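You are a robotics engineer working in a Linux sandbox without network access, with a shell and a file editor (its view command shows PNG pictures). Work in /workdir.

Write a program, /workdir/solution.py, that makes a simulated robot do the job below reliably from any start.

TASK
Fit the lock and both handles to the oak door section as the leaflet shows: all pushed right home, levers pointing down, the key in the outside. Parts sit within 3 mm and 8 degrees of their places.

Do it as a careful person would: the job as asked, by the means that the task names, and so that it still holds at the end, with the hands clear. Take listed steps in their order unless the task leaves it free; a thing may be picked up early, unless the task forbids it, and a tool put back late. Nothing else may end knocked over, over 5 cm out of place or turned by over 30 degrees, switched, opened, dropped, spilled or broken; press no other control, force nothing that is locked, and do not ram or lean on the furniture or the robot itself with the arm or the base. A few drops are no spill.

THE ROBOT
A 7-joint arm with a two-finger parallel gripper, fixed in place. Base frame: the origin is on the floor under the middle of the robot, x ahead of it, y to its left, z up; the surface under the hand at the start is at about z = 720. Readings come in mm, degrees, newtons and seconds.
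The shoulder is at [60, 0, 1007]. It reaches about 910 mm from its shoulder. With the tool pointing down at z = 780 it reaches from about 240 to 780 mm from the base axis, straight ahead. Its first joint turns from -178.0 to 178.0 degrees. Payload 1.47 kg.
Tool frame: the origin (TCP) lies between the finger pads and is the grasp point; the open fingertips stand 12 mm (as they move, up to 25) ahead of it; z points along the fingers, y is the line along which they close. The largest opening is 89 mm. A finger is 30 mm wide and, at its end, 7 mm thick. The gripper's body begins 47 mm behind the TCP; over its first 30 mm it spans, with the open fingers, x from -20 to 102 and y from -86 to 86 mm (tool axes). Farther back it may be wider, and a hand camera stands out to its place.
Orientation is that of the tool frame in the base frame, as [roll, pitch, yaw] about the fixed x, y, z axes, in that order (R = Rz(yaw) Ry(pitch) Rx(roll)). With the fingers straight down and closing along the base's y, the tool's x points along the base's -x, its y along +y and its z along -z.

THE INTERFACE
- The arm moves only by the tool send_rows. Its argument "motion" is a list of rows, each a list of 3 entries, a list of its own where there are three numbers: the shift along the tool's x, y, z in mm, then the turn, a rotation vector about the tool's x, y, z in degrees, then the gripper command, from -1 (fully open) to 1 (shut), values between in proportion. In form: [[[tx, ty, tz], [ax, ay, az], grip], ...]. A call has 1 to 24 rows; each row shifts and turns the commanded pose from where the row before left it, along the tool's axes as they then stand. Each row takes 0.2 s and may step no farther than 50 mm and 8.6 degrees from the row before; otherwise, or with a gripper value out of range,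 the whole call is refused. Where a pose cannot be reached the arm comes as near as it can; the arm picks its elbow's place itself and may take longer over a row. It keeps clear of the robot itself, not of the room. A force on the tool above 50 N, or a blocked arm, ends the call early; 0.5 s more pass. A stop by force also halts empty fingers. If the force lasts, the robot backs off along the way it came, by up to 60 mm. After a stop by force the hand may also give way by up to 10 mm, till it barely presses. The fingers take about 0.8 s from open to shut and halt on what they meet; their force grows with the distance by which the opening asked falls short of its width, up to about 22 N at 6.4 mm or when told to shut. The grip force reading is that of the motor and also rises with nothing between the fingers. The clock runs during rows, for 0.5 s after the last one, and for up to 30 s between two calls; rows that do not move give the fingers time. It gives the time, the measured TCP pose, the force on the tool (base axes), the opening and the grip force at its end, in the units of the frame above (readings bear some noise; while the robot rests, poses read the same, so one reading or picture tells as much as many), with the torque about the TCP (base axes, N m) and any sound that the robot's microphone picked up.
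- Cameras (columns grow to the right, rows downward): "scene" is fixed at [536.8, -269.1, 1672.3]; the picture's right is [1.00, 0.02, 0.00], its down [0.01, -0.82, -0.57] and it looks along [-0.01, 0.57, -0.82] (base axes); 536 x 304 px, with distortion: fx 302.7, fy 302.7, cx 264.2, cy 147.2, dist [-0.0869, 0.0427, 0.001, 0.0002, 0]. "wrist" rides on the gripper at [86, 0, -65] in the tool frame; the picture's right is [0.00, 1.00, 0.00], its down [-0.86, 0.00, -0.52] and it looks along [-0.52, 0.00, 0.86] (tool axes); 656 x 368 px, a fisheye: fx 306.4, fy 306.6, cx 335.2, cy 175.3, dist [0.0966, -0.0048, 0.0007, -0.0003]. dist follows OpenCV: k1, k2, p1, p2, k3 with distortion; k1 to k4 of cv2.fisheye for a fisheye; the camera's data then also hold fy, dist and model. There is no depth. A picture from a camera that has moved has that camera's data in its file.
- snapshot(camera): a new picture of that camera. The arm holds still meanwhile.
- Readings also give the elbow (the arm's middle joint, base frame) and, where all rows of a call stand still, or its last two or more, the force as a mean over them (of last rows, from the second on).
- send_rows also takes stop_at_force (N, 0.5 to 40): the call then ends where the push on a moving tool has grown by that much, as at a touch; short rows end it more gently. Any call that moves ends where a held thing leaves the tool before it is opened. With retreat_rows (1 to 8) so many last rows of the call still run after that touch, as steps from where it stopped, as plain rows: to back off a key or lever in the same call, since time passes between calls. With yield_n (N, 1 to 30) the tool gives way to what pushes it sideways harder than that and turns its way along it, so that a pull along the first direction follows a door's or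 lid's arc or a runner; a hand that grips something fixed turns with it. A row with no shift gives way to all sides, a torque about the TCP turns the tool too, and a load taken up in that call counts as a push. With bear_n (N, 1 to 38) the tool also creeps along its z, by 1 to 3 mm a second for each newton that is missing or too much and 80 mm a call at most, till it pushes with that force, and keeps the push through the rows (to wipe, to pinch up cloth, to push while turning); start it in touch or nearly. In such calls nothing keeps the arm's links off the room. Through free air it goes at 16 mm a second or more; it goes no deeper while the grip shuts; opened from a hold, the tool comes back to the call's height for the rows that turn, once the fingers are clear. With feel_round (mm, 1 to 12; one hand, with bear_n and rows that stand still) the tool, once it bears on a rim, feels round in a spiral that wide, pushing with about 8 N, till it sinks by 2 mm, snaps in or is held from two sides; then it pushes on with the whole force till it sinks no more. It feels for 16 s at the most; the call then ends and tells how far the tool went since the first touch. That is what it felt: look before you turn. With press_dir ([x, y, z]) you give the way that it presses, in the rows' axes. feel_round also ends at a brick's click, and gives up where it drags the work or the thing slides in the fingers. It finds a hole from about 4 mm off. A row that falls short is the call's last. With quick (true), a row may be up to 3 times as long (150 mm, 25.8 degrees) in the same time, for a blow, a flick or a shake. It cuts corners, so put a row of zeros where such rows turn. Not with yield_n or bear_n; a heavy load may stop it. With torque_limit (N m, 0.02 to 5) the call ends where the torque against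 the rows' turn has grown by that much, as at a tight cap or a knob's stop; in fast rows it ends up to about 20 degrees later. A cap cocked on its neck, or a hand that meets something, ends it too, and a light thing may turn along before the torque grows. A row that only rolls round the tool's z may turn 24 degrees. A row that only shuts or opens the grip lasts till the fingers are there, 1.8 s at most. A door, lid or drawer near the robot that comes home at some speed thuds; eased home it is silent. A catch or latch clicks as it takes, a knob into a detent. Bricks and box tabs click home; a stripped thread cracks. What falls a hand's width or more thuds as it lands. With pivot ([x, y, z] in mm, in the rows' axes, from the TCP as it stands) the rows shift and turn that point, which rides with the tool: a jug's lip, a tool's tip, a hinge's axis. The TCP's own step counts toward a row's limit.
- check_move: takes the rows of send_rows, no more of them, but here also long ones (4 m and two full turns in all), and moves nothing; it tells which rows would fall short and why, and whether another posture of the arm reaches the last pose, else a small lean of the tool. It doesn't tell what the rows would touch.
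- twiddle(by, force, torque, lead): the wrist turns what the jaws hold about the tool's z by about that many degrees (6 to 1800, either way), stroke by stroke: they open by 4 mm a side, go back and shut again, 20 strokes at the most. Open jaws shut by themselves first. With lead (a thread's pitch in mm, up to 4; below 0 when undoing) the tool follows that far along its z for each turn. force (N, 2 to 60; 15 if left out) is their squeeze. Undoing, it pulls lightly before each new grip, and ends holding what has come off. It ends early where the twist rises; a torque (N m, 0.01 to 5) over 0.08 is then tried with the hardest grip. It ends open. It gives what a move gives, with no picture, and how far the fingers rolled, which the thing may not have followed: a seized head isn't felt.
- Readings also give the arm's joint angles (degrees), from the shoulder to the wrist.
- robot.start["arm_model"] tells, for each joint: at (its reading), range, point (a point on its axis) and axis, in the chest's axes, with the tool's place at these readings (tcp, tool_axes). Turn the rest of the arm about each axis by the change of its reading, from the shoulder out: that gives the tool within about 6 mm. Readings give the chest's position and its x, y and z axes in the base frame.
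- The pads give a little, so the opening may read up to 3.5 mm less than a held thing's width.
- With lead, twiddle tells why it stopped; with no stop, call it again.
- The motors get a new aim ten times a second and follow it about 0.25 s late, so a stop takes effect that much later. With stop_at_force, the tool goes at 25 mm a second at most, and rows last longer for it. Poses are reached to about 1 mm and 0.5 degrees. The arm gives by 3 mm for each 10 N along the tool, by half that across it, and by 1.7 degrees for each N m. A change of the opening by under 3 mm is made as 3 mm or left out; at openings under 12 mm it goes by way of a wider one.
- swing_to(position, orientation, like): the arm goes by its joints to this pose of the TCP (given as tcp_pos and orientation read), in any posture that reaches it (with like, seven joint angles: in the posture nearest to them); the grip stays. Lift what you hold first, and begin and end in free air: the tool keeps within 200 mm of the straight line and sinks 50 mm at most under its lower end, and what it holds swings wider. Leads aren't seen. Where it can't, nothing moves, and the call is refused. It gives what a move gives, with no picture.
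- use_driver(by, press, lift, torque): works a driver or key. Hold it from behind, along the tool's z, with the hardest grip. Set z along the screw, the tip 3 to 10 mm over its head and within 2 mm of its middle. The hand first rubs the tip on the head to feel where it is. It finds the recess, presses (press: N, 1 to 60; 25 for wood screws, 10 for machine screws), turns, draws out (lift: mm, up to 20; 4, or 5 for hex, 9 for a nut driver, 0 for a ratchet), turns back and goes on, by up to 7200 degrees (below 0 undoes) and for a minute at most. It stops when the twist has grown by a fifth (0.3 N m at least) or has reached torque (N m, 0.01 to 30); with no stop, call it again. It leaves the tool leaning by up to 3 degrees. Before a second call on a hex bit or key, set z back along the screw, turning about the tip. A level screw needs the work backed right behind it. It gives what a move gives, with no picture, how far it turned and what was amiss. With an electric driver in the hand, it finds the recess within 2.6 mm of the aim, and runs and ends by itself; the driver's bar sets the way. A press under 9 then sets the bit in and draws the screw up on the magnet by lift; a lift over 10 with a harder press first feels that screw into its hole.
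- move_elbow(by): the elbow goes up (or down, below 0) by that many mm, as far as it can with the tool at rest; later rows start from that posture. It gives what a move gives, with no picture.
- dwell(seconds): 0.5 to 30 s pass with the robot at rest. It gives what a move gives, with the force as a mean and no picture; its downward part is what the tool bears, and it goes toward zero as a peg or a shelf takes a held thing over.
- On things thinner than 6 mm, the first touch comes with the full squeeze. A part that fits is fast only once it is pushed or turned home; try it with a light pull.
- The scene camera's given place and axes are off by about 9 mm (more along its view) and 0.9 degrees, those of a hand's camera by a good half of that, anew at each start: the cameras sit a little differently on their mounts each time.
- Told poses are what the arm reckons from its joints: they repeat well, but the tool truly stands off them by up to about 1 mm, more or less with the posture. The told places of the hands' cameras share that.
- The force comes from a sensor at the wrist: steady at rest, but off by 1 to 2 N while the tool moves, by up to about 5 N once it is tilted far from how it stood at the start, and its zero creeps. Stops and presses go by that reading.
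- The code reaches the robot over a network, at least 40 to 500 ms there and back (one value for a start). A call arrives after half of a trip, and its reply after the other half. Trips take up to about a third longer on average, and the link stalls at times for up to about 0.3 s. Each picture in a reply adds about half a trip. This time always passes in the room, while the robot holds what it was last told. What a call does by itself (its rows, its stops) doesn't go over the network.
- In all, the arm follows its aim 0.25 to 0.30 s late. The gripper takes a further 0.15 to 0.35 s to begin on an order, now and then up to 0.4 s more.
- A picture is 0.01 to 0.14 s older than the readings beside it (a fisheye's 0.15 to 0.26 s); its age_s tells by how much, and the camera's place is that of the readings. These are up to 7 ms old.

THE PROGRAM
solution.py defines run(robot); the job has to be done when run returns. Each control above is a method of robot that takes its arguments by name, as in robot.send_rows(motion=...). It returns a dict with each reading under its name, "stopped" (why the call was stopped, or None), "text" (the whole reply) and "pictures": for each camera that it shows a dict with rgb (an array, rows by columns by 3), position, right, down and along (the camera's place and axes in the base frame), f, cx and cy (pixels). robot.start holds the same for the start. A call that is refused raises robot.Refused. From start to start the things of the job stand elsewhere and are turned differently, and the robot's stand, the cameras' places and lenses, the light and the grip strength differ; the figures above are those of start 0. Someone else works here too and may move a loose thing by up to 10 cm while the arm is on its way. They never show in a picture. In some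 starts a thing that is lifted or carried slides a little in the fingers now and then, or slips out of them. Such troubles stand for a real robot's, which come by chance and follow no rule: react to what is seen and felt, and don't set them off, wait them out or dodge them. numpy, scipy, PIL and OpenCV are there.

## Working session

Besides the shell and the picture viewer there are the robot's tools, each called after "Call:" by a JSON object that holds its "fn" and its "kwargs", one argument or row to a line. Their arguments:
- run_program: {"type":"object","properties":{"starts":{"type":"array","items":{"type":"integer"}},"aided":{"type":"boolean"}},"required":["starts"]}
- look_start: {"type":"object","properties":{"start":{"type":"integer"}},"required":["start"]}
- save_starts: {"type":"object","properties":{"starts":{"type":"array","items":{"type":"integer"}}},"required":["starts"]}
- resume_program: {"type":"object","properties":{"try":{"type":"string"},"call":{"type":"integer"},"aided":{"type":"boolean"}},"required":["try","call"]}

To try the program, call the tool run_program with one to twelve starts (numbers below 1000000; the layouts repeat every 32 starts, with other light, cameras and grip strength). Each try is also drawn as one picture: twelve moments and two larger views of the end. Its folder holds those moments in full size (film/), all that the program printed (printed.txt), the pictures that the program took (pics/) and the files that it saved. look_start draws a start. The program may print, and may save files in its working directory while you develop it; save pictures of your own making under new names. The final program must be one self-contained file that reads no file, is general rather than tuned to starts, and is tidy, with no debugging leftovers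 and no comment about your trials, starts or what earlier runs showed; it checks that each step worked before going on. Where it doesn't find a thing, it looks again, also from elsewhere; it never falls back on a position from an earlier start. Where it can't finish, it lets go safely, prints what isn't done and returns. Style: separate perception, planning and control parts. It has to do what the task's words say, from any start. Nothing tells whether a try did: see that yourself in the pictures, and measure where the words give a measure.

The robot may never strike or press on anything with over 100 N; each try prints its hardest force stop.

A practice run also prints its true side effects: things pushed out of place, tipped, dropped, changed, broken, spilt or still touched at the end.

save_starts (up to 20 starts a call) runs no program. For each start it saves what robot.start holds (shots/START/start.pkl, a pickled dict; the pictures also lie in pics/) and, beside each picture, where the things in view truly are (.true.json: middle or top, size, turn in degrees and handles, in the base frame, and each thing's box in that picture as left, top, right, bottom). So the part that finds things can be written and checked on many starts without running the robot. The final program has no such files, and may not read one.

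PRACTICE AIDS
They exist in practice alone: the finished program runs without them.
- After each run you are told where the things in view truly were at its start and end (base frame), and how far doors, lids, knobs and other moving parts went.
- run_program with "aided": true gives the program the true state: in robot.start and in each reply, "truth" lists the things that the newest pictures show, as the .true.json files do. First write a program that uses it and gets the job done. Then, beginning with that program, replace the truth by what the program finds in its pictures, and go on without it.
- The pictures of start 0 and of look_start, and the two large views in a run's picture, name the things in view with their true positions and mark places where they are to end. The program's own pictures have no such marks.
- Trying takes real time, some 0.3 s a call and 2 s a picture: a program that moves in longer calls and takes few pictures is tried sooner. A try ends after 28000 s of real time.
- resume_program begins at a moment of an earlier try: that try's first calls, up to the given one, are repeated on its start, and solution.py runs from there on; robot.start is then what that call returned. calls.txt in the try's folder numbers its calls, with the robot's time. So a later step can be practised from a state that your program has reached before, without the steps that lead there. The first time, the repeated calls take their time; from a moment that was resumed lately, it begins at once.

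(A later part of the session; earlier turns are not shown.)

Call:
{"fn": "run_program", "kwargs": {
  "starts": [10,11,12,13,14,15,16,17,18,19,20,21],
  "aided": true
}}

```text
start 10: the program ran to its end; ended at 10004 s after 4168 calls; force stops 0; side effects: none; picture: runs/045_start10/film.png
truly, at the start (base frame, mm): sash lock middle [86.0, 766.0, 772.0], turned -41.0 degrees; square spindle middle [676.0, 312.0, 747.0], turned -41.0 degrees; lock cylinder middle [634.0, 249.0, 751.0], turned -41.0 degrees; lever rose middle [167.0, 443.0, 745.0], turned 25.0 degrees; keyhole plate middle [161.0, 665.0, 754.0], turned -44.0 degrees; steel lever middle [238.0, 539.0, 735.0], turned -147.0 degrees; lever rose middle [354.0, 377.0, 745.0], turned -48.0 degrees; keyhole plate middle [557.0, 289.0, 754.0], turned -41.0 degrees; steel lever middle [354.0, 312.0, 729.0], turned 117.0 degrees; door key middle [576.0, 200.0, 747.0], turned -41.0 degrees; cylinder board middle [578.0, 244.0, 752.0], turned -41.0 degrees
truly, at the end (base frame, mm): sash lock middle [372.0, 506.0, 879.0], turned -45.0 degrees; lever rose middle [382.0, 545.0, 860.0], turned 135.0 degrees; keyhole plate middle [161.0, 665.0, 754.0], turned -44.0 degrees; steel lever middle [354.0, 573.0, 807.0], turned 135.0 degrees; keyhole plate middle [557.0, 289.0, 754.0], turned -41.0 degrees; steel lever middle [440.0, 489.0, 806.0], turned -45.0 degrees; door key middle [576.0, 200.0, 747.0], turned -41.0 degrees; lock board middle [115.0, 682.0, 752.0], turned -44.0 degrees; leaflet middle [725.0, 522.0, 853.0], turned -46.0 degrees
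truly, parts that move: brown sample box lid flap turns from 90 (shut) to 0 (open) degrees: 0 at the start, 0 to 0 on the way, 0 at the end
Trying again: the cylinder slipped from the fingers.
Trying again: the fingers had no room at the cylinder.
Trying again: the spindle slipped from the fingers.
Trying again: the spindle slipped from the fingers.
Trying again: the cylinder slipped from the fingers.
Trying again: the cylinder slipped from the fingers.
Trying again: the cylinder slipped from the fingers.
Trying again: the rose slipped from the fingers.
Trying again: the lever slipped from the fingers.
All parts are fitted and home.

start 11: the program ran to its end; ended at 1960 s after 1030 calls; force stops 0; side effects: lockset lock was dropped, not set down; lockset spindle was dropped, not set down; lockset cylinder was dropped, not set down; lockset lever out was dropped, not set down; picture: runs/045_start11/film.png
truly, at the start (base frame, mm): sash lock middle [455.0, 319.0, 731.0], turned 91.0 degrees; square spindle middle [522.0, -428.0, 747.0], turned -87.0 degrees; lock cylinder middle [448.0, -442.0, 751.0], turned -87.0 degrees; keyhole plate middle [449.0, 124.0, 754.0], turned -91.0 degrees; steel lever middle [302.0, 6.0, 735.0], turned 64.0 degrees; lever rose middle [534.0, -279.0, 745.0], turned -174.0 degrees; keyhole plate middle [423.0, -358.0, 754.0], turned -87.0 degrees; steel lever middle [346.0, -214.0, 729.0], turned -83.0 degrees; door key middle [372.0, -434.0, 747.0], turned -87.0 degrees; cylinder board middle [406.0, -404.0, 752.0], turned -87.0 degrees
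truly, at the end (base frame, mm): sash lock middle [470.0, -105.0, 879.0], turned -90.0 degrees; square spindle middle [506.0, -105.0, 860.0], turned 90.0 degrees; lock cylinder middle [432.0, -105.0, 860.0], turned -91.0 degrees; lever rose middle [506.0, -84.0, 860.0], turned 90.0 degrees; keyhole plate middle [432.0, -132.0, 859.0], turned 90.0 degrees; steel lever middle [302.0, 6.0, 735.0], turned 64.0 degrees; lever rose middle [506.0, -126.0, 860.0], turned -90.0 degrees; keyhole plate middle [432.0, -77.0, 859.0], turned -90.0 degrees; steel lever middle [723.0, 68.0, 730.0], turned 149.0 degrees; door key middle [372.0, -434.0, 747.0], turned -87.0 degrees; brown sample box lid flap middle [924.0, 45.0, 721.0], turned to 0.0 degrees (shut 90.0, open 0.0); lock board middle [430.0, 170.0, 752.0], turned -91.0 degrees; brown sample box lid middle [1014.0, 45.0, 721.0], turned to 0.0 degrees (shut 90.0, open 0.0)
truly, parts that move: brown sample box lid flap turns from 90 (shut) to 0 (open) degrees: 0 at the start, 0 to 0 on the way, 0 at the end; brown sample box lid turns from 90 (shut) to 0 (open) degrees: 0 at the start, 0 to 0 on the way, 0 at the end; brown sample box right lid wing turns from 90 (shut) to 0 (open) degrees: 0 at the start, 0 to 0 on the way, 0 at the end; brown sample box left lid wing turns from 90 (shut) to 0 (open) degrees: 0 at the start, 0 to 0 on the way, 0 at the end; brown sample box back wall turns from 90 (shut) to 0 (open) degrees: -0 at the start, -0 to -0 on the way, -0 at the end
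Trying again: the lock slipped from the fingers.
Trying again: the cylinder slipped from the fingers.
Trying again: the spindle slipped from the fingers.
Trying again: the spindle has moved far in the fingers.
Trying again: the keyhole plate slipped from the fingers.
Trying again: the rose slipped from the fingers.
Trying again: there is no free way.
Trying again: the lever slipped from the fingers.
Not fitted: lever, lever, key.
    result = getattr(arr, method)(*args, **kwds)
ValueError: cannot reshape array of size 0 into shape (0)

start 12: the program ran to its end; ended at 15818 s after 9337 calls; force stops 0; side effects: none; picture: runs/045_start12/film.png
truly, at the start (base frame, mm): sash lock middle [277.0, 649.0, 772.0], turned -62.0 degrees; square spindle middle [702.0, 159.0, 747.0], turned -46.0 degrees; lock cylinder middle [654.0, 100.0, 751.0], turned -46.0 degrees; lever rose middle [365.0, 526.0, 745.0], turned -68.0 degrees; keyhole plate middle [312.0, 560.0, 754.0], turned -62.0 degrees; steel lever middle [262.0, 416.0, 730.0], turned 176.0 degrees; lever rose middle [448.0, -4.0, 745.0], turned -121.0 degrees; keyhole plate middle [581.0, 148.0, 754.0], turned -46.0 degrees; steel lever middle [359.0, 119.0, 729.0], turned 18.0 degrees; door key middle [592.0, 57.0, 747.0], turned -46.0 degrees
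truly, at the end (base frame, mm): sash lock middle [407.0, 329.0, 879.0], turned -45.0 degrees; square spindle middle [702.0, 159.0, 747.0], turned -46.0 degrees; lock cylinder middle [53.0, 443.0, 736.0], turned 83.0 degrees; keyhole plate middle [130.0, 361.0, 745.0], turned 122.0 degrees; steel lever middle [262.0, 416.0, 730.0], turned 176.0 degrees; lever rose middle [448.0, -4.0, 745.0], turned -121.0 degrees; keyhole plate middle [581.0, 148.0, 754.0], turned -46.0 degrees; steel lever middle [359.0, 119.0, 729.0], turned 18.0 degrees; door key middle [592.0, 57.0, 747.0], turned -46.0 degrees; lock board middle [274.0, 591.0, 752.0], turned -62.0 degrees; leaflet middle [748.0, 355.0, 853.0], turned -46.0 degrees
truly, parts that move: brown sample box lid flap turns from 90 (shut) to 0 (open) degrees: 0 at the start, 0 to 0 on the way, 0 at the end; brown sample box right lid wing turns from 90 (shut) to 0 (open) degrees: 0 at the start, 0 to 0 on the way, 0 at the end; brown sample box lid turns from 90 (shut) to 0 (open) degrees: 0 at the start, 0 to 0 on the way, 0 at the end
Trying again: something is not where it was.
Trying again: the lock slipped from the fingers.
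Trying again: the cylinder slipped from the fingers.
Trying again: the rose slipped from the fingers.
Trying again: the rose doesn't stay put in the fingers.
Trying again: the rose doesn't stay put in the fingers.
Trying again: something is not where it was.
Trying again: the rose doesn't stay put in the fingers.
Trying again: something is not where it was.
Trying again: something is not where it was.
Trying again: the rose doesn't stay put in the fingers.
Trying again: the rose doesn't stay put in the fingers.
Trying again: the rose doesn't stay put in the fingers.
Trying again: the rose doesn't stay put in the fingers.
Trying again: the rose doesn't stay put in the fingers.
Trying again: something is not where it was.
Trying again: the rose doesn't stay put in the fingers.
Trying again: something is not where it was.
Trying again: the rose doesn't stay put in the fingers.
Trying again: the rose is not where it was.
Trying again: the rose doesn't stay put in the fingers.
Trying again: something is not where it was.
Trying again: the rose doesn't stay put in the fingers.
Trying again: the rose doesn't stay put in the fingers.
Trying again: something is not where it was.
Trying again: the rose doesn't stay put in the fingers.
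Trying again: something is not where it was.
Trying again: the rose doesn't stay put in the fingers.
Trying again: the rose is not where it was.
Trying again: something is not where it was.
Trying again: the rose doesn't stay put in the fingers.
Trying again: something is not where it was.
Trying again: the rose doesn't stay put in the fingers.
Trying again: the rose doesn't stay put in the fingers.
Trying again: the rose doesn't stay put in the fingers.
Trying again: the rose doesn't stay put in the fingers.
Trying again: something is not where it was.
Trying again: the rose doesn't stay put in the fingers.
Trying again: something is not where it was.
All parts are fitted and home.

start 13: the program ran to its end; ended at 8547 s after 4059 calls; force stops 0; side effects: lockset lock was dropped, not set down; lockset spindle was dropped, not set down; lockset cylinder was dropped, not set down; lockset lever out was dropped, not set down; lockset rose out was dropped, not set down; picture: runs/045_start13/film.png
truly, at the start (base frame, mm): sash lock middle [519.0, 260.0, 772.0], turned -86.0 degrees; square spindle middle [643.0, -324.0, 747.0], turned -81.0 degrees; lock cylinder middle [570.0, -346.0, 751.0], turned -81.0 degrees; lever rose middle [336.0, 161.0, 745.0], turned -157.0 degrees; keyhole plate middle [528.0, 202.0, 754.0], turned -98.0 degrees; steel lever middle [402.0, 201.0, 791.0], turned 82.0 degrees; lever rose middle [455.0, -208.0, 745.0], turned -15.0 degrees; keyhole plate middle [537.0, -265.0, 754.0], turned -81.0 degrees; steel lever middle [366.0, -218.0, 729.0], turned 103.0 degrees; door key middle [494.0, -345.0, 747.0], turned -81.0 degrees
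truly, at the end (base frame, mm): sash lock middle [570.0, -5.0, 879.0], turned -90.0 degrees; lock cylinder middle [510.0, -135.0, 727.0], turned 90.0 degrees; lever rose middle [606.0, 16.0, 860.0], turned 90.0 degrees; keyhole plate middle [528.0, 202.0, 754.0], turned -98.0 degrees; steel lever middle [606.0, -66.0, 806.0], turned -89.0 degrees; lever rose middle [606.0, -26.0, 860.0], turned -90.0 degrees; keyhole plate middle [537.0, -265.0, 754.0], turned -81.0 degrees; steel lever middle [607.0, 55.0, 807.0], turned 90.0 degrees; door key middle [494.0, -345.0, 747.0], turned -81.0 degrees; lock board middle [514.0, 249.0, 752.0], turned -98.0 degrees; leaflet middle [818.0, -206.0, 853.0], turned -91.0 degrees
truly, parts that move: brown sample box lid flap turns from 90 (shut) to 0 (open) degrees: 0 at the start, 0 to 0 on the way, 0 at the end
Trying again: the lock slipped from the fingers.
Trying again: the fingers had no room at the lock.
Trying again: the fingers had no room at the lock.
Trying again: the fingers had no room at the lock.
Trying again: the cylinder slipped from the fingers.
Trying again: the fingers had no room at the cylinder.
Trying again: the spindle slipped from the fingers.
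Trying again: the rose slipped from the fingers.
Trying again: the lever slipped from the fingers.
Trying again: something is not where it was.
Trying again: something is not where it was.
All parts are fitted and home.

start 14: the program ran to its end; ended at 221 s after 85 calls; force stops 7, the hardest at 67 N; side effects: none; picture: runs/045_start14/film.png
truly, at the start (base frame, mm): sash lock middle [450.0, 189.0, 772.0], turned -73.0 degrees; square spindle middle [536.0, -437.0, 747.0], turned -84.0 degrees; lock cylinder middle [462.0, -455.0, 751.0], turned -84.0 degrees; lever rose middle [356.0, -28.0, 745.0], turned 117.0 degrees; keyhole plate middle [511.0, 148.0, 754.0], turned -83.0 degrees; steel lever middle [388.0, 53.0, 729.0], turned 95.0 degrees; lever rose middle [364.0, -240.0, 745.0], turned 130.0 degrees; keyhole plate middle [433.0, -373.0, 754.0], turned -84.0 degrees; steel lever middle [300.0, -302.0, 729.0], turned 123.0 degrees; door key middle [386.0, -451.0, 747.0], turned -84.0 degrees; cylinder board middle [418.0, -419.0, 752.0], turned -84.0 degrees; leaflet middle [718.0, -325.0, 853.0], turned -90.0 degrees
truly, at the end (base frame, mm): sash lock middle [469.0, -105.0, 922.0], turned -90.0 degrees; square spindle middle [536.0, -437.0, 747.0], turned -84.0 degrees; lock cylinder middle [462.0, -455.0, 751.0], turned -84.0 degrees; lever rose middle [356.0, -28.0, 745.0], turned 117.0 degrees; keyhole plate middle [511.0, 148.0, 754.0], turned -83.0 degrees; steel lever middle [388.0, 53.0, 729.0], turned 95.0 degrees; lever rose middle [364.0, -240.0, 745.0], turned 130.0 degrees; keyhole plate middle [433.0, -373.0, 754.0], turned -84.0 degrees; steel lever middle [300.0, -302.0, 729.0], turned 123.0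 degrees; door key middle [386.0, -451.0, 747.0], turned -84.0 degrees; leaflet middle [718.0, -325.0, 853.0], turned -90.0 degrees; lock board middle [486.0, 190.0, 752.0], turned -83.0 degrees
Trying again: the lock slipped from the fingers.
Trying again: the arm was stopped on its way.
Trying again: the arm was stopped on its way.
Trying again: the arm was stopped on its way.
Trying again: the arm was stopped on its way.
Trying again: the arm was stopped on its way.
Trying again: the arm was stopped on its way.
Trying again: the arm was stopped on its way.
Not fitted: cylinder, spindle, keyhole plate, keyhole plate, rose, rose, lever, lever, key.

start 15: the program ran to its end; ended at 2441 s after 1230 calls; force stops 0; side effects: lockset lever out was dropped, not set down; lockset cylinder was dropped, not set down; lockset rose out was dropped, not set down; picture: runs/045_start15/film.png
truly, at the start (base frame, mm): sash lock middle [290.0, 684.0, 768.0], turned -99.0 degrees; square spindle middle [741.0, 162.0, 747.0], turned -47.0 degrees; lock cylinder middle [692.0, 104.0, 751.0], turned -47.0 degrees; lever rose middle [241.0, 317.0, 745.0], turned 32.0 degrees; keyhole plate middle [416.0, 559.0, 754.0], turned -48.0 degrees; steel lever middle [335.0, 463.0, 791.0], turned 132.0 degrees; lever rose middle [517.0, 293.0, 745.0], turned -62.0 degrees; keyhole plate middle [620.0, 153.0, 754.0], turned -47.0 degrees; steel lever middle [440.0, 206.0, 729.0], turned -22.0 degrees; door key middle [628.0, 63.0, 747.0], turned -47.0 degrees
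truly, at the end (base frame, mm): sash lock middle [442.0, 363.0, 879.0], turned -45.0 degrees; lock cylinder middle [367.0, 393.0, 738.0], turned 75.0 degrees; lever rose middle [482.0, 375.0, 860.0], turned -45.0 degrees; keyhole plate middle [434.0, 522.0, 754.0], turned -48.0 degrees; steel lever middle [510.0, 346.0, 806.0], turned -46.0 degrees; lever rose middle [453.0, 404.0, 860.0], turned 135.0 degrees; keyhole plate middle [620.0, 153.0, 754.0], turned -48.0 degrees; steel lever middle [425.0, 432.0, 806.0], turned 136.0 degrees; door key middle [629.0, 62.0, 747.0], turned -48.0 degrees; lock board middle [388.0, 542.0, 752.0], turned -48.0 degrees; leaflet middle [782.0, 361.0, 853.0], turned -47.0 degrees
truly, parts that move: brown sample box lid flap turns from 90 (shut) to 0 (open) degrees: 0 at the start, 0 to 0 on the way, 0 at the end; brown sample box right lid wing turns from 90 (shut) to 0 (open) degrees: 0 at the start, 0 to 0 on the way, 0 at the end; brown sample box lid turns from 90 (shut) to 0 (open) degrees: 0 at the start, 0 to 0 on the way, 0 at the end; brown sample box left lid wing turns from 90 (shut) to 0 (open) degrees: 0 at the start, 0 to 0 on the way, 0 at the end
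Trying again: the lock slipped from the fingers.
Trying again: the fingers had no room at the lock.
Trying again: the fingers had no room at the lock.
Trying again: something is not where it was.
Trying again: the fingers had no room at the lock.
Trying again: something is not where it was.
Trying again: the fingers had no room at the lock.
Trying again: something is not where it was.
Trying again: the fingers had no room at the lock.
Trying again: something is not where it was.
Trying again: the fingers had no room at the lock.
Trying again: something is not where it was.
Trying again: the fingers had no room at the lock.
Trying again: something is not where it was.
Trying again: the fingers had no room at the lock.
Trying again: something is not where it was.
Trying again: the fingers had no room at the lock.
Trying again: something is not where it was.
Trying again: the fingers had no room at the lock.
Trying again: something is not where it was.
Trying again: the cylinder slipped from the fingers.
Trying again: there is no way to get at the cylinder.
Trying again: the spindle slipped from the fingers.
Trying again: the fingers had no room at the spindle.
Trying again: there is no way to get at the cylinder.
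Trying again: there is no way to get at the cylinder.
Trying again: there is no way to get at the cylinder.
Trying again: there is no way to get at the cylinder.
Trying again: there is no way to get at the cylinder.
Trying again: there is no way to get at the cylinder.
Trying again: the rose slipped from the fingers.
Trying again: the lever slipped from the fingers.
All parts are fitted and home.

start 16: the program ran to its end; ended at 2776 s after 1603 calls; force stops 0; side effects: lockset cylinder was dropped, not set down; lockset rose out was dropped, not set down; lockset lock was dropped, not set down; lockset spindle was dropped, not set down; picture: runs/045_start16/film.png
truly, at the start (base frame, mm): sash lock middle [498.0, 231.0, 772.0], turned 96.0 degrees; square spindle middle [605.0, -420.0, 747.0], turned -90.0 degrees; lock cylinder middle [530.0, -430.0, 751.0], turned -90.0 degrees; lever rose middle [321.0, -13.0, 745.0], turned 3.0 degrees; keyhole plate middle [541.0, 166.0, 754.0], turned -87.0 degrees; steel lever middle [297.0, 36.0, 729.0], turned 88.0 degrees; lever rose middle [652.0, -32.0, 745.0], turned 33.0 degrees; keyhole plate middle [510.0, -345.0, 754.0], turned -90.0 degrees; steel lever middle [429.0, -226.0, 729.0], turned -67.0 degrees; door key middle [455.0, -417.0, 747.0], turned -90.0 degrees; cylinder board middle [490.0, -390.0, 752.0], turned -90.0 degrees
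truly, at the end (base frame, mm): sash lock middle [520.0, -105.0, 879.0], turned -90.0 degrees; lock cylinder middle [481.0, -104.0, 860.0], turned 91.0 degrees; lever rose middle [556.0, -126.0, 860.0], turned -90.0 degrees; keyhole plate middle [482.0, -132.0, 859.0], turned -90.0 degrees; steel lever middle [297.0, 36.0, 729.0], turned 88.0 degrees; steel lever middle [429.0, -226.0, 729.0], turned -67.0 degrees; door key middle [455.0, -418.0, 747.0], turned -90.0 degrees; lock board middle [518.0, 210.0, 752.0], turned -86.0 degrees
truly, parts that move: brown sample box lid flap turns from 90 (shut) to 0 (open) degrees: 0 at the start, 0 to 0 on the way, 0 at the end; brown sample box left lid wing turns from 90 (shut) to 0 (open) degrees: 0 at the start, 0 to 0 on the way, 0 at the end; brown sample box lid turns from 90 (shut) to 0 (open) degrees: 0 at the start, 0 to 0 on the way, 0 at the end; brown sample box right lid wing turns from 90 (shut) to 0 (open) degrees: 0 at the start, 0 to 0 on the way, 0 at the end
Trying again: the lock slipped from the fingers.
Trying again: the lock does not go in.
Trying again: the cylinder slipped from the fingers.
Trying again: the spindle slipped from the fingers.
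Trying again: the spindle does not go in.
Trying again: the rose slipped from the fingers.
Trying again: the rose has moved far in the fingers.
Trying again: the keyhole plate slipped from the fingers.
Trying again: the rose doesn't stay put in the fingers.
Trying again: the rose doesn't stay put in the fingers.
Not fitted: lever, lever, key.
    result = getattr(arr, method)(*args, **kwds)
ValueError: cannot reshape array of size 0 into shape (0)

start 17: the program ran to its end; ended at 10526 s after 4750 calls; force stops 0; side effects: none; picture: runs/045_start17/film.png
truly, at the start (base frame, mm): sash lock middle [301.0, 591.0, 772.0], turned -50.0 degrees; square spindle middle [802.0, 164.0, 747.0], turned -44.0 degrees; lock cylinder middle [757.0, 103.0, 751.0], turned -44.0 degrees; lever rose middle [505.0, 505.0, 745.0], turned -72.0 degrees; keyhole plate middle [369.0, 582.0, 754.0], turned -48.0 degrees; steel lever middle [331.0, 346.0, 736.0], turned 58.0 degrees; lever rose middle [642.0, 99.0, 754.0], turned 66.0 degrees; keyhole plate middle [682.0, 148.0, 754.0], turned -44.0 degrees; steel lever middle [515.0, 194.0, 729.0], turned -31.0 degrees; door key middle [696.0, 58.0, 747.0], turned -44.0 degrees
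truly, at the end (base frame, mm): sash lock middle [513.0, 363.0, 879.0], turned -45.0 degrees; lock cylinder middle [387.0, 435.0, 727.0], turned -90.0 degrees; lever rose middle [524.0, 404.0, 860.0], turned 135.0 degrees; keyhole plate middle [369.0, 582.0, 754.0], turned -48.0 degrees; steel lever middle [495.0, 431.0, 806.0], turned 136.0 degrees; lever rose middle [553.0, 375.0, 860.0], turned -45.0 degrees; keyhole plate middle [683.0, 149.0, 754.0], turned -44.0 degrees; steel lever middle [581.0, 346.0, 806.0], turned -44.0 degrees; door key middle [691.0, 53.0, 747.0], turned -19.0 degrees; lock board middle [324.0, 601.0, 752.0], turned -48.0 degrees; leaflet middle [839.0, 403.0, 853.0], turned -46.0 degrees
truly, parts that move: brown sample box lid flap turns from 90 (shut) to 0 (open) degrees: 0 at the start, 0 to 0 on the way, 0 at the end
Trying again: the cylinder slipped from the fingers.
Trying again: the cylinder is not where it was.
Trying again: something is not where it was.
Trying again: the cylinder slipped from the fingers.
Trying again: the cylinder slipped from the fingers.
Trying again: the cylinder slipped from the fingers.
Trying again: the cylinder slipped from the fingers.
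Trying again: the rose slipped from the fingers.
Trying again: the fingers did not close right on the rose.
Trying again: something is not where it was.
Trying again: the rose is not where it was.
Trying again: the fingers did not close right on the rose.
Trying again: the rose is not where it was.
Trying again: the fingers had no room at the rose.
Trying again: something is not where it was.
Trying again: the lever slipped from the fingers.
Trying again: the lever slipped from the fingers.
Trying again: the lever slipped from the fingers.
Trying again: the lever slipped from the fingers.
Trying again: the lever slipped from the fingers.
Trying again: the lever slipped from the fingers.
All parts are fitted and home.

start 18: the program ran to its end; ended at 2136 s after 1077 calls; force stops 0; side effects: lockset lever out on the floor; lockset rose out was dropped, not set down; lockset cylinder was dropped, not set down; lockset lever out was dropped, not set down; picture: runs/045_start18/film.png
truly, at the start (base frame, mm): sash lock middle [550.0, 310.0, 772.0], turned -94.0 degrees; square spindle middle [603.0, -365.0, 747.0], turned -85.0 degrees; lock cylinder middle [529.0, -381.0, 751.0], turned -85.0 degrees; lever rose middle [616.0, 68.0, 745.0], turned 135.0 degrees; keyhole plate middle [533.0, 216.0, 754.0], turned -94.0 degrees; steel lever middle [431.0, 57.0, 729.0], turned 115.0 degrees; lever rose middle [282.0, -166.0, 745.0], turned -54.0 degrees; keyhole plate middle [502.0, -298.0, 754.0], turned -85.0 degrees; steel lever middle [411.0, -208.0, 729.0], turned 128.0 degrees; door key middle [453.0, -375.0, 747.0], turned -85.0 degrees
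truly, at the end (base frame, mm): sash lock middle [520.0, -55.0, 879.0], turned -90.0 degrees; square spindle middle [556.0, -55.0, 860.0], turned -90.0 degrees; lock cylinder middle [553.0, 74.0, 727.0], turned 89.0 degrees; lever rose middle [556.0, -76.0, 860.0], turned -90.0 degrees; keyhole plate middle [533.0, 216.0, 754.0], turned -94.0 degrees; steel lever middle [556.0, -114.0, 805.0], turned -90.0 degrees; lever rose middle [556.0, -34.0, 860.0], turned 90.0 degrees; keyhole plate middle [502.0, -298.0, 754.0], turned -86.0 degrees; steel lever middle [536.0, 65.0, 28.0], turned -149.0 degrees; door key middle [448.0, -378.0, 747.0], turned -75.0 degrees; lock board middle [516.0, 262.0, 752.0], turned -94.0 degrees; leaflet middle [769.0, -241.0, 853.0], turned -90.0 degrees
truly, parts that move: brown sample box lid flap turns from 90 (shut) to 0 (open) degrees: 0 at the start, 0 to 0 on the way, 0 at the end; brown sample box right lid wing turns from 90 (shut) to 0 (open) degrees: 0 at the start, 0 to 0 on the way, 0 at the end; brown sample box lid turns from 90 (shut) to 0 (open) degrees: 0 at the start, 0 to 0 on the way, 0 at the end; brown sample box left lid wing turns from 90 (shut) to 0 (open) degrees: 0 at the start, 0 to 0 on the way, 0 at the end; brown sample box back wall turns from 90 (shut) to 0 (open) degrees: -0 at the start, -0 to -0 on the way, -0 at the end
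Trying again: the cylinder slipped from the fingers.
Trying again: the fingers had no room at the cylinder.
Trying again: the spindle slipped from the fingers.
Trying again: the fingers had no room at the spindle.
Trying again: the cylinder is not where it was.
Trying again: something is not where it was.
Trying again: the fingers had no room at the cylinder.
Trying again: something is not where it was.
Trying again: something is not where it was.
Trying again: the fingers had no room at the cylinder.
Trying again: the fingers had no room at the cylinder.
Trying again: the fingers had no room at the cylinder.
Trying again: the fingers had no room at the cylinder.
Trying again: the fingers had no room at the cylinder.
Trying again: the fingers had no room at the cylinder.
Trying again: the fingers had no room at the cylinder.
Trying again: the rose slipped from the fingers.
Trying again: the lever slipped from the fingers.
Trying again: the fingers had no room at the lever.
Trying again: the fingers had no room at the lever.
Trying again: the fingers had no room at the lever.
Trying again: the fingers had no room at the lever.
Trying again: the fingers had no room at the lever.
Trying again: the fingers had no room at the lever.
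Trying again: the fingers had no room at the lever.
All parts are fitted and home.

start 19: the program ran to its end; ended at 6370 s after 3154 calls; force stops 0; side effects: none; picture: runs/045_start19/film.png
truly, at the start (base frame, mm): sash lock middle [317.0, 590.0, 772.0], turned 119.0 degrees; square spindle middle [821.0, 173.0, 747.0], turned -52.0 degrees; lock cylinder middle [767.0, 119.0, 751.0], turned -52.0 degrees; lever rose middle [471.0, 647.0, 745.0], turned 116.0 degrees; keyhole plate middle [318.0, 523.0, 754.0], turned -51.0 degrees; steel lever middle [339.0, 334.0, 729.0], turned -166.0 degrees; lever rose middle [601.0, 331.0, 745.0], turned 35.0 degrees; keyhole plate middle [700.0, 174.0, 754.0], turned -52.0 degrees; steel lever middle [467.0, 151.0, 729.0], turned -34.0 degrees; door key middle [701.0, 83.0, 747.0], turned -52.0 degrees
truly, at the end (base frame, mm): lever rose middle [627.0, 817.0, 731.0], turned 177.0 degrees; steel lever middle [339.0, 334.0, 729.0], turned -166.0 degrees; keyhole plate middle [608.0, 269.0, 725.0], turned 155.0 degrees; steel lever middle [467.0, 151.0, 729.0], turned -34.0 degrees; door key middle [701.0, 83.0, 747.0], turned -52.0 degrees; cylinder board middle [711.0, 126.0, 752.0], turned -52.0 degrees; leaflet middle [858.0, 370.0, 853.0], turned -45.0 degrees
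truly, parts that move: brown sample box lid flap turns from 90 (shut) to 0 (open) degrees: 0 at the start, 0 to 0 on the way, 0 at the end; brown sample box lid turns from 90 (shut) to 0 (open) degrees: 0 at the start, 0 to 0 on the way, 0 at the end; brown sample box right lid wing turns from 90 (shut) to 0 (open) degrees: 0 at the start, 0 to 0 on the way, 0 at the end; brown sample box left lid wing turns from 90 (shut) to 0 (open) degrees: 0 at the start, 0 to 0 on the way, 0 at the end
Trying again: the lock slipped from the fingers.
Trying again: the cylinder slipped from the fingers.
Trying again: the fingers had no room at the cylinder.
Trying again: the spindle slipped from the fingers.
Trying again: the fingers had no room at the cylinder.
Trying again: the cylinder is not where it was.
Trying again: something is not where it was.
Trying again: there is no free way.
Trying again: the keyhole plate slipped from the fingers.
Trying again: something is not where it was.
Trying again: the keyhole plate is not where it was.
Trying again: the rose slipped from the fingers.
Trying again: something is not where it was.
Trying again: something is not where it was.
Trying again: something is not where it was.
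Trying again: something is not where it was.
Trying again: something is not where it was.
Trying again: something is not where it was.
Trying again: something is not where it was.
Trying again: the keyhole plate is not where it was.
Trying again: the fingers had no room at the rose.
Trying again: the rose doesn't stay put in the fingers.
Trying again: something is not where it was.
Trying again: something is not where it was.
Trying again: something is not where it was.
Trying again: something is not where it was.
Trying again: the rose is not where it was.
Trying again: the rose doesn't stay put in the fingers.
Trying again: the rose is not where it was.
Trying again: the keyhole plate does not go in.
Trying again: the rose doesn't stay put in the fingers.
Trying again: the rose is not where it was.
Trying again: the keyhole plate does not go in.
Trying again: something is not where it was.
Trying again: the rose is not where it was.
Trying again: the rose is not where it was.
Trying again: the rose is not where it was.
Trying again: the fingers had no room at the rose.
Trying again: the fingers had no room at the rose.
Trying again: the keyhole plate is not where it was.
Trying again: something is not where it was.
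Trying again: the keyhole plate does not go in.
Trying again: something is not where it was.
Not fitted: keyhole plate, rose, rose, lever, lever, key.
    result = getattr(arr, method)(*args, **kwds)
ValueError: cannot reshape array of size 0 into shape (0)

start 20: the program ran to its end; ended at 3207 s after 1666 calls; force stops 0; side effects: none; picture: runs/045_start20/film.png
truly, at the start (base frame, mm): sash lock middle [236.0, 562.0, 772.0], turned -50.0 degrees; square spindle middle [717.0, 180.0, 747.0], turned -45.0 degrees; lock cylinder middle [671.0, 119.0, 751.0], turned -45.0 degrees; lever rose middle [366.0, 686.0, 745.0], turned -110.0 degrees; keyhole plate middle [289.0, 483.0, 754.0], turned -50.0 degrees; steel lever middle [281.0, 380.0, 729.0], turned -38.0 degrees; lever rose middle [469.0, 191.0, 745.0], turned 45.0 degrees; keyhole plate middle [597.0, 165.0, 754.0], turned -45.0 degrees; steel lever middle [418.0, 170.0, 729.0], turned 55.0 degrees; door key middle [610.0, 75.0, 747.0], turned -45.0 degrees
truly, at the end (base frame, mm): sash lock middle [442.0, 364.0, 879.0], turned -45.0 degrees; lock cylinder middle [415.0, 338.0, 860.0], turned -45.0 degrees; lever rose middle [453.0, 404.0, 860.0], turned 135.0 degrees; keyhole plate middle [396.0, 357.0, 859.0], turned -45.0 degrees; steel lever middle [424.0, 431.0, 806.0], turned 135.0 degrees; lever rose middle [482.0, 375.0, 860.0], turned -45.0 degrees; keyhole plate middle [435.0, 318.0, 859.0], turned -45.0 degrees; steel lever middle [511.0, 348.0, 806.0], turned -44.0 degrees; door key middle [444.0, 318.0, 859.0], turned -45.0 degrees; lock board middle [243.0, 505.0, 752.0], turned -49.0 degrees
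truly, parts that move: brown sample box lid flap turns from 90 (shut) to 0 (open) degrees: 0 at the start, 0 to 0 on the way, 0 at the end; brown sample box lid turns from 90 (shut) to 0 (open) degrees: 0 at the start, 0 to 0 on the way, 0 at the end; brown sample box left lid wing turns from 90 (shut) to 0 (open) degrees: 0 at the start, 0 to 0 on the way, 0 at the end; brown sample box right lid wing turns from 90 (shut) to 0 (open) degrees: 0 at the start, 0 to 0 on the way, 0 at the end
Trying again: the lock slipped from the fingers.
Trying again: the cylinder slipped from the fingers.
Trying again: the spindle slipped from the fingers.
Trying again: the spindle is not where it was.
Trying again: the keyhole plate has moved far in the fingers.
Trying again: the keyhole plate slipped from the fingers.
Trying again: the keyhole plate slipped from the fingers.
Trying again: the keyhole plate doesn't stay put in the fingers.
Trying again: the rose slipped from the fingers.
Trying again: the lever slipped from the fingers.
Trying again: the key slipped from the fingers.
Trying again: the fingers had no room at the key.
Trying again: something is not where it was.
Trying again: the fingers had no room at the key.
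Trying again: something is not where it was.
Trying again: something is not where it was.
Trying again: the fingers had no room at the key.
Trying again: something is not where it was.
Trying again: the fingers had no room at the key.
Trying again: something is not where it was.
Trying again: the fingers had no room at the key.
All parts are fitted and home.

start 21: the program ran to its end; ended at 6989 s after 3515 calls; force stops 0; side effects: none; picture: runs/045_start21/film.png
truly, at the start (base frame, mm): sash lock middle [437.0, 371.0, 731.0], turned 96.0 degrees; square spindle middle [557.0, -359.0, 747.0], turned -88.0 degrees; lock cylinder middle [482.0, -371.0, 751.0], turned -88.0 degrees; lever rose middle [649.0, 222.0, 745.0], turned 179.0 degrees; keyhole plate middle [443.0, 151.0, 754.0], turned -105.0 degrees; steel lever middle [380.0, 93.0, 734.0], turned -154.0 degrees; lever rose middle [292.0, -343.0, 754.0], turned -11.0 degrees; keyhole plate middle [459.0, -287.0, 754.0], turned -88.0 degrees; steel lever middle [326.0, -217.0, 735.0], turned 161.0 degrees; door key middle [407.0, -361.0, 747.0], turned -88.0 degrees
truly, at the end (base frame, mm): sash lock middle [470.0, -55.0, 879.0], turned -90.0 degrees; square spindle middle [506.0, -55.0, 860.0], turned 90.0 degrees; lock cylinder middle [432.0, -54.0, 860.0], turned 91.0 degrees; lever rose middle [506.0, -76.0, 860.0], turned -90.0 degrees; keyhole plate middle [432.0, -27.0, 859.0], turned -90.0 degrees; steel lever middle [690.0, 83.0, 730.0], turned -76.0 degrees; lever rose middle [286.0, -276.0, 740.0], turned 3.0 degrees; keyhole plate middle [433.0, -82.0, 859.0], turned -90.0 degrees; steel lever middle [690.0, 144.0, 729.0], turned -4.0 degrees;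 door key middle [407.0, -361.0, 747.0], turned -88.0 degrees; lock board middle [433.0, 200.0, 752.0], turned -106.0 degrees
truly, parts that move: brown sample box back wall turns from 90 (shut) to 0 (open) degrees: -0 at the start, -0 to -0 on the way, -0 at the end; brown sample box lid flap turns from 90 (shut) to 0 (open) degrees: 0 at the start, 0 to 0 on the way, 0 at the end; brown sample box lid turns from 90 (shut) to 0 (open) degrees: 0 at the start, 0 to 0 on the way, 0 at the end; brown sample box left lid wing turns from 90 (shut) to 0 (open) degrees: 0 at the start, 0 to 0 on the way, 0 at the end; brown sample box right lid wing turns from 90 (shut) to 0 (open) degrees: 0 at the start, 0 to 0 on the way, 0 at the end; brown sample box right back ear turns from 90 (shut) to 0 (open) degrees: 0 at the start, 0 to 0 on the way, 0 at the end
Trying again: the lock slipped from the fingers.
Trying again: something is not where it was.
Trying again: the cylinder slipped from the fingers.
Trying again: the cylinder slipped from the fingers.
Trying again: the cylinder slipped from the fingers.
Trying again: the cylinder slipped from the fingers.
Trying again: the cylinder slipped from the fingers.
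Trying again: the keyhole plate slipped from the fingers.
Trying again: the rose slipped from the fingers.
Trying again: the rose slipped from the fingers.
Trying again: something is not where it was.
Trying again: there is no way to get at the rose.
Trying again: there is no way to get at the rose.
Trying again: there is no way to get at the rose.
Trying again: there is no way to get at the rose.
Trying again: there is no way to get at the rose.
Trying again: there is no way to get at the rose.
Trying again: there is no way to get at the rose.
Trying again: the lever does not go in.
Trying again: the lever does not go in.
Trying again: something is not where it was.
Trying again: there is no way to get at the lever.
Trying again: the lever slipped from the fingers.
Trying again: the lever slipped from the fingers.
Trying again: the lever slipped from the fingers.
Trying again: the lever slipped from the fingers.
Trying again: the lever does not go in.
Not fitted: lever, lever, key.
n np.degrees(np.arccos(np.clip(-poses[..., 2, 2], -1, 1)))
                                         ~~~~~^^^^^^^^^^^
IndexError: too many indices for array: array is 1-dimensional, but 2 were indexed
```

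```bash
cd /workdir; tail -qn1 runs/045_start*/log.txt; for s in 11 21; do grep -A30 Traceback runs/045_start$s/log.txt | grep "File\|Error" | cut -c1-120 | tail -7; done; grep -h "DROP\| found\|FAILED" runs/045_start1[0-3]/log.txt | grep -v "found lock cyli\|found cyli lock\|found  " | cut -c1-130 | head -70
```

```text
[4168] END clock 10004 cpu 2389 wall 11737
[1029] END clock 1960 cpu 328 wall 2622
[9337] END clock 15818 cpu 2193 wall 16605
[4058] END clock 8547 cpu 2370 wall 10496
[85] END clock 221 cpu 119 wall 619
[1230] END clock 2441 cpu 354 wall 3085
[1603] END clock 2776 cpu 283 wall 3337
[4750] END clock 10526 cpu 2960 wall 12620
[1076] END clock 2136 cpu 438 wall 3013
[3154] END clock 6370 cpu 2353 wall 8967
[1666] END clock 3206 cpu 436 wall 3994
[3515] END clock 6989 cpu 2186 wall 9326
  File "solution.py", line 2310, in advance
  File "solution.py", line 1029, in reconsider
  File "solution.py", line 916, in seek_part
  File "solution.py", line 2422, in g
  File "solution.py", line 906, in seek
  File "solution.py", line 685, in search
  File "solution.py", line 652, in best_pictures
  File "solution.py", line 2348, in assemble
  File "solution.py", line 2422, in g
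  File "solution.py", line 2310, in advance
  File "solution.py", line 2069, in examine
  File "solution.py", line 1625, in views_round
  File "solution.py", line 1416, in steepness
IndexError: too many indices for array: array is 1-dimensional, but 2 were indexed
[110] DROP cylinder [ -7. -77. 236.]
[130]  found cylind 0.68 [ 143. -160.    7.] up[0.1 0.  1. ] e1 3s
[168] DROP spindle [  75. -255.  167.]
[180]  found spindl 0.64 [  77. -268.   25.] up[0. 0. 1.] e0 2s
[221]  found spindl 0.56 [-19. -92.   3.] up[-0. -0.  1.] e1 3s
[1109]  found cylind 0.81 [  32. -149.    7.] up[0.1 0.  1. ] e1 3s
[1238]  found cylind 0.77 [  23. -143.    7.] up[ 0.2 -0.   1. ] e1 2s
[2010]  found cylind 0.77 [  24. -151.    6.] up[0.2 0.  1. ] e1 2s
[3638] FAILED ['cylinder']
[3676] DROP rose [  7. -43. 216.]
[3699]  found rose 0.65 [ -4. -93.  10.] up[ 0.1 -0.9  0.5] e1 4s
[3887] DROP lever [-130.  110.  106.]
[3906]  found lever 0.56 [-148.   82.   28.] up[0. 1. 0.] e1 55s
[58]  found leaf 3s
[112] DROP lock [-42.  -5. 361.]
[128]  found lock 0.69 [  28. -114.   21.] up[0.  1.  0.1] e1 1s
[252] DROP cylinder [ -25. -108.  186.]
[270]  found cylind 0.78 [ -75. -204.   12.] up[0.  0.2 1. ] e2 2s
[353] DROP spindle [  21. -112.  221.]
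[371]  found spindl 0.50 [  45. -121.    2.] up[ 0. -0.  1.] e2 3s
[556] DROP keyhole plate [  4. 165. 173.]
[574]  found keyhol 0.72 [-27. 159.   4.] up[-0.   1.   0.1] e1 6s
[731] DROP rose [  47. -189.  225.]
[751]  found rose 0.46 [ 57. -88.  25.] up[-0.4  0.  -0.9] e1 51s
[972] DROP lever [-148. -131.  270.]
[988]  found lever 0.60 [-114. -212.   17.] up[-1.   0.2  0. ] e2 5s
[23]  found cyli leaf leaf keyh cyli spin key lock leve leve keyh rose rose 66s
[96]  found lock 0.59 [135. 319.  52.] up[0.  0.1 1. ] e1 5s
[177] DROP lock [  0.   0. 277.]
[195]  found lock 2s
[229] DROP cylinder [ -9. -77. 219.]
[250]  found cylind 0.62 [  -8. -174.   13.] up[ 1.  -0.   0.1] e3 43s
[3513] FAILED ['cylinder', 'spindle']
[3535] DROP rose [103. 152. 155.]
[3555]  found rose 0.65 [101. 133.  11.] up[-0.  1. -0.] e1 6s
[4224]  found rose 0.36 [  31. -114.   25.] up[-1.  -0.   0.3] e148 71s
[4458]  found rose 0.48 [ -37. -123.   11.] up[ 0.  1. -0.] e181 8s
[4512]  found rose 0.40 [-219.  167.   25.] up[-1. -0.  0.] e337 40s
[5869]  found rose 0.33 [ -78. -152.   25.] up[0.9 0.  0.4] e169 65s
[6192]  found rose 0.40 [-27. -94.  25.] up[-1.   0.  -0.1] e151 64s
[6714]  found rose 0.49 [ -39. -128.   10.] up[0. 1. 0.] e185 10s
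[7218]  found rose 0.41 [ 15. -87.  25.] up[-1.  -0.1  0. ] e134 67s
[7478]  found rose 0.49 [ -37. -128.   10.] up[ 0.  1. -0.] e184 8s
[7794]  found rose 0.32 [ -42. -156.   24.] up[-0.9 -0.   0.4] e195 56s
[8086]  found rose 0.48 [ -33. -123.   10.] up[-0.  1.  0.] e179 61s
[8997]  found rose 0.38 [   7. -184.   25.] up[-1.  -0.  -0.3] e203 62s
[9257]  found rose 0.48 [ -37. -129.   11.] up[-0.  1. -0.] e185 8s
[9326] FAILED ['rose']
[53] DROP lock [  3.  68. 278.]
[73]  found lock 0.72 [-28. 105.  14.] up[ 0.  1. -0.] e3 3s
[225] DROP cylinder [ -7. -77. 237.]
[243]  found cylind 0.80 [  72. -152.    8.] up[ 0.1 -0.   1. ] e3 3s
[278] DROP spindle [  73. -319.  270.]
[290]  found spindl 0.67 [  73. -319.   27.] up[ 0. -0.  1.] e2 0s
[3508] FAILED ['cylinder']
[3599] DROP rose [-33. -69. 310.]
[3617]  found rose 0.72 [-104. -121.   11.] up[ 0.  1. -0.] e2 6s
[3857] DROP lever [-157.   -2.  308.]
[3873]  found lever 0.44 [-220. -194.   20.] up[ 0.5 -0.9  0. ] e235 37s
[3894]  found lever 0.37 [-234.   35.    5.] up[ 0.9 -0.4  0. ] e28 46s
[3978]  found lever 0.58 [-153.  212.   72.] up[-0. -0.  1.] e2 2s
```

```bash
cd /workdir; ls; wc -l src/*.py; cat build.py; cat xdrop.py
```

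```text
bad1.pkl
bad2.pkl
bak
build.py
cal0.pkl
cal1.pkl
corr0.npy
dev.py
door0.npy
e1.py
e2.py
e3.py
e4.py
ed.py
fin.py
lab.py
lg
lv
mont.py
mount0.npy
o1.txt
o2.txt
old
ov.png
ov.py
oz.py
pics
pm.py
rect.py
rt.py
runs
shots
show.py
sm
solution.py
src
start0
t1.py
t10.py
t11.py
t12.py
t13.py
t2.py
t20.py
t21.py
t22.py
t23.py
t24.py
t25.py
t26.py
t27.py
t28.py
t29.py
t3.py
t30.py
t31.py
t32.py
t33.py
t34.py
t35.py
t36.py
t37.py
t38.py
t39.py
t4.py
t40.py
t41.py
t42.py
t43.py
t44.py
t45.py
t46.py
t47.py
t48.py
t49.py
t5.py
t50.py
t51.py
t52.py
t53.py
t6.py
t7.py
t8.py
t9.py
tt.py
v
x20.py
x21.py
x22.py
x23.py
x24.py
x25.py
x26.py
x27.py
xdrop.py
xraw.py
   106 src/arm.py
   166 src/cam.py
   113 src/debug.py
   113 src/fit.py
    82 src/geo.py
   146 src/grips.py
   390 src/job.py
    60 src/kin.py
    79 src/kinds.py
   156 src/models.py
   487 src/plan.py
   383 src/scene.py
   193 src/shape.py
  2474 total
import sys,pickle,base64,zlib
# build.py final | build.py dev [stop=N] [run=DIR call=N]
MODS='geo shape models cam fit kinds scene kin grips plan arm job'.split()
src='\n\n'.join(open(f'src/{m}.py').read().rstrip('\n')+'\n' for m in MODS)
kw=dict(a.split('=') for a in sys.argv[2:])
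if sys.argv[1]=='dev':
    res=None
    if 'run' in kw:
        D=pickle.load(open(f"runs/{kw['run']}/dev.pkl",'rb')); R=dict(D['states'][int(kw['call'])],start=D['start'])
        R['bench']=R['bench'].round(1)
        res=base64.b64encode(zlib.compress(pickle.dumps(R))).decode()
    src+=f"\nRESUME={res!r}\nSTOP={kw.get('stop')}\n"+open('src/debug.py').read()
    if 'extra' in kw: src+=open(kw['extra']).read()
open('solution.py','w').write(src)

# ---- practice only: let parts fall on purpose, to exercise the recovery ----
import random
class S: left=None; count=Counter(); per=1; rng=random.Random(); skip=set(); kinds=None
_pick=Job.pick
def pick(job,part,move):
    S.left=None
    _pick(job,part,move)
    if S.count[part.kind]<S.per*(len(part.kind.homes)+1)//2 and S.rng.random()<0.85:
        n=S.rng.random(); S.left=int(45*n) if move.site is not None and move.site.home is not None else int(28*n)
Job.pick=pick
_send=Arm.send
def send(arm,poses,**o):
    job=G.job
    if job.load and S.left is not None and not o:
        if S.left<len(poses):
            k=S.left; S.left=None; S.count[job.load.part.kind]+=1
            rows,goal=[],arm.goal; w=min(arm.width+14,FULL_OPENING)
            for i,T in enumerate(poses[:k+3]):
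                st=untwist(inv(goal)@T); rows.append([st[:3].round(1).tolist(),st[3:].round(2).tolist(),1.0 if i<k-2 else 1-2*w/FULL_OPENING]); goal=goal@twist(rows[-1][0]+rows[-1][1])
            rows=rows[:22]+[[[0,0,0],[0,0,0],1-2*w/FULL_OPENING]]*2
            arm.note(arm.robot.send_rows(motion=rows)); L('DROP',job.load.part.kind.name,dl(arm.tool))
            _send(arm,[arm.goal]*3); return False
        S.left-=len(poses)
    return _send(arm,poses,**o)
Arm.send=send
_asm=Job.assemble
def assemble(job):
    global STEPS
    while not _asm(job):
        kinds=job.next_step(); L('FAILED',[k.name for k in kinds])
        if not kinds: return False
        job.withdraw(); job.searches=9
        STEPS=[tuple(k for k in ks if k not in kinds and not (SPINDLE in kinds and k is LEVER) and not (CYLINDER in kinds and k in (KEY,PLATE))) for ks in STEPS]
        if LOCK in kinds: return False
    return True
Job.assemble=assemble
```

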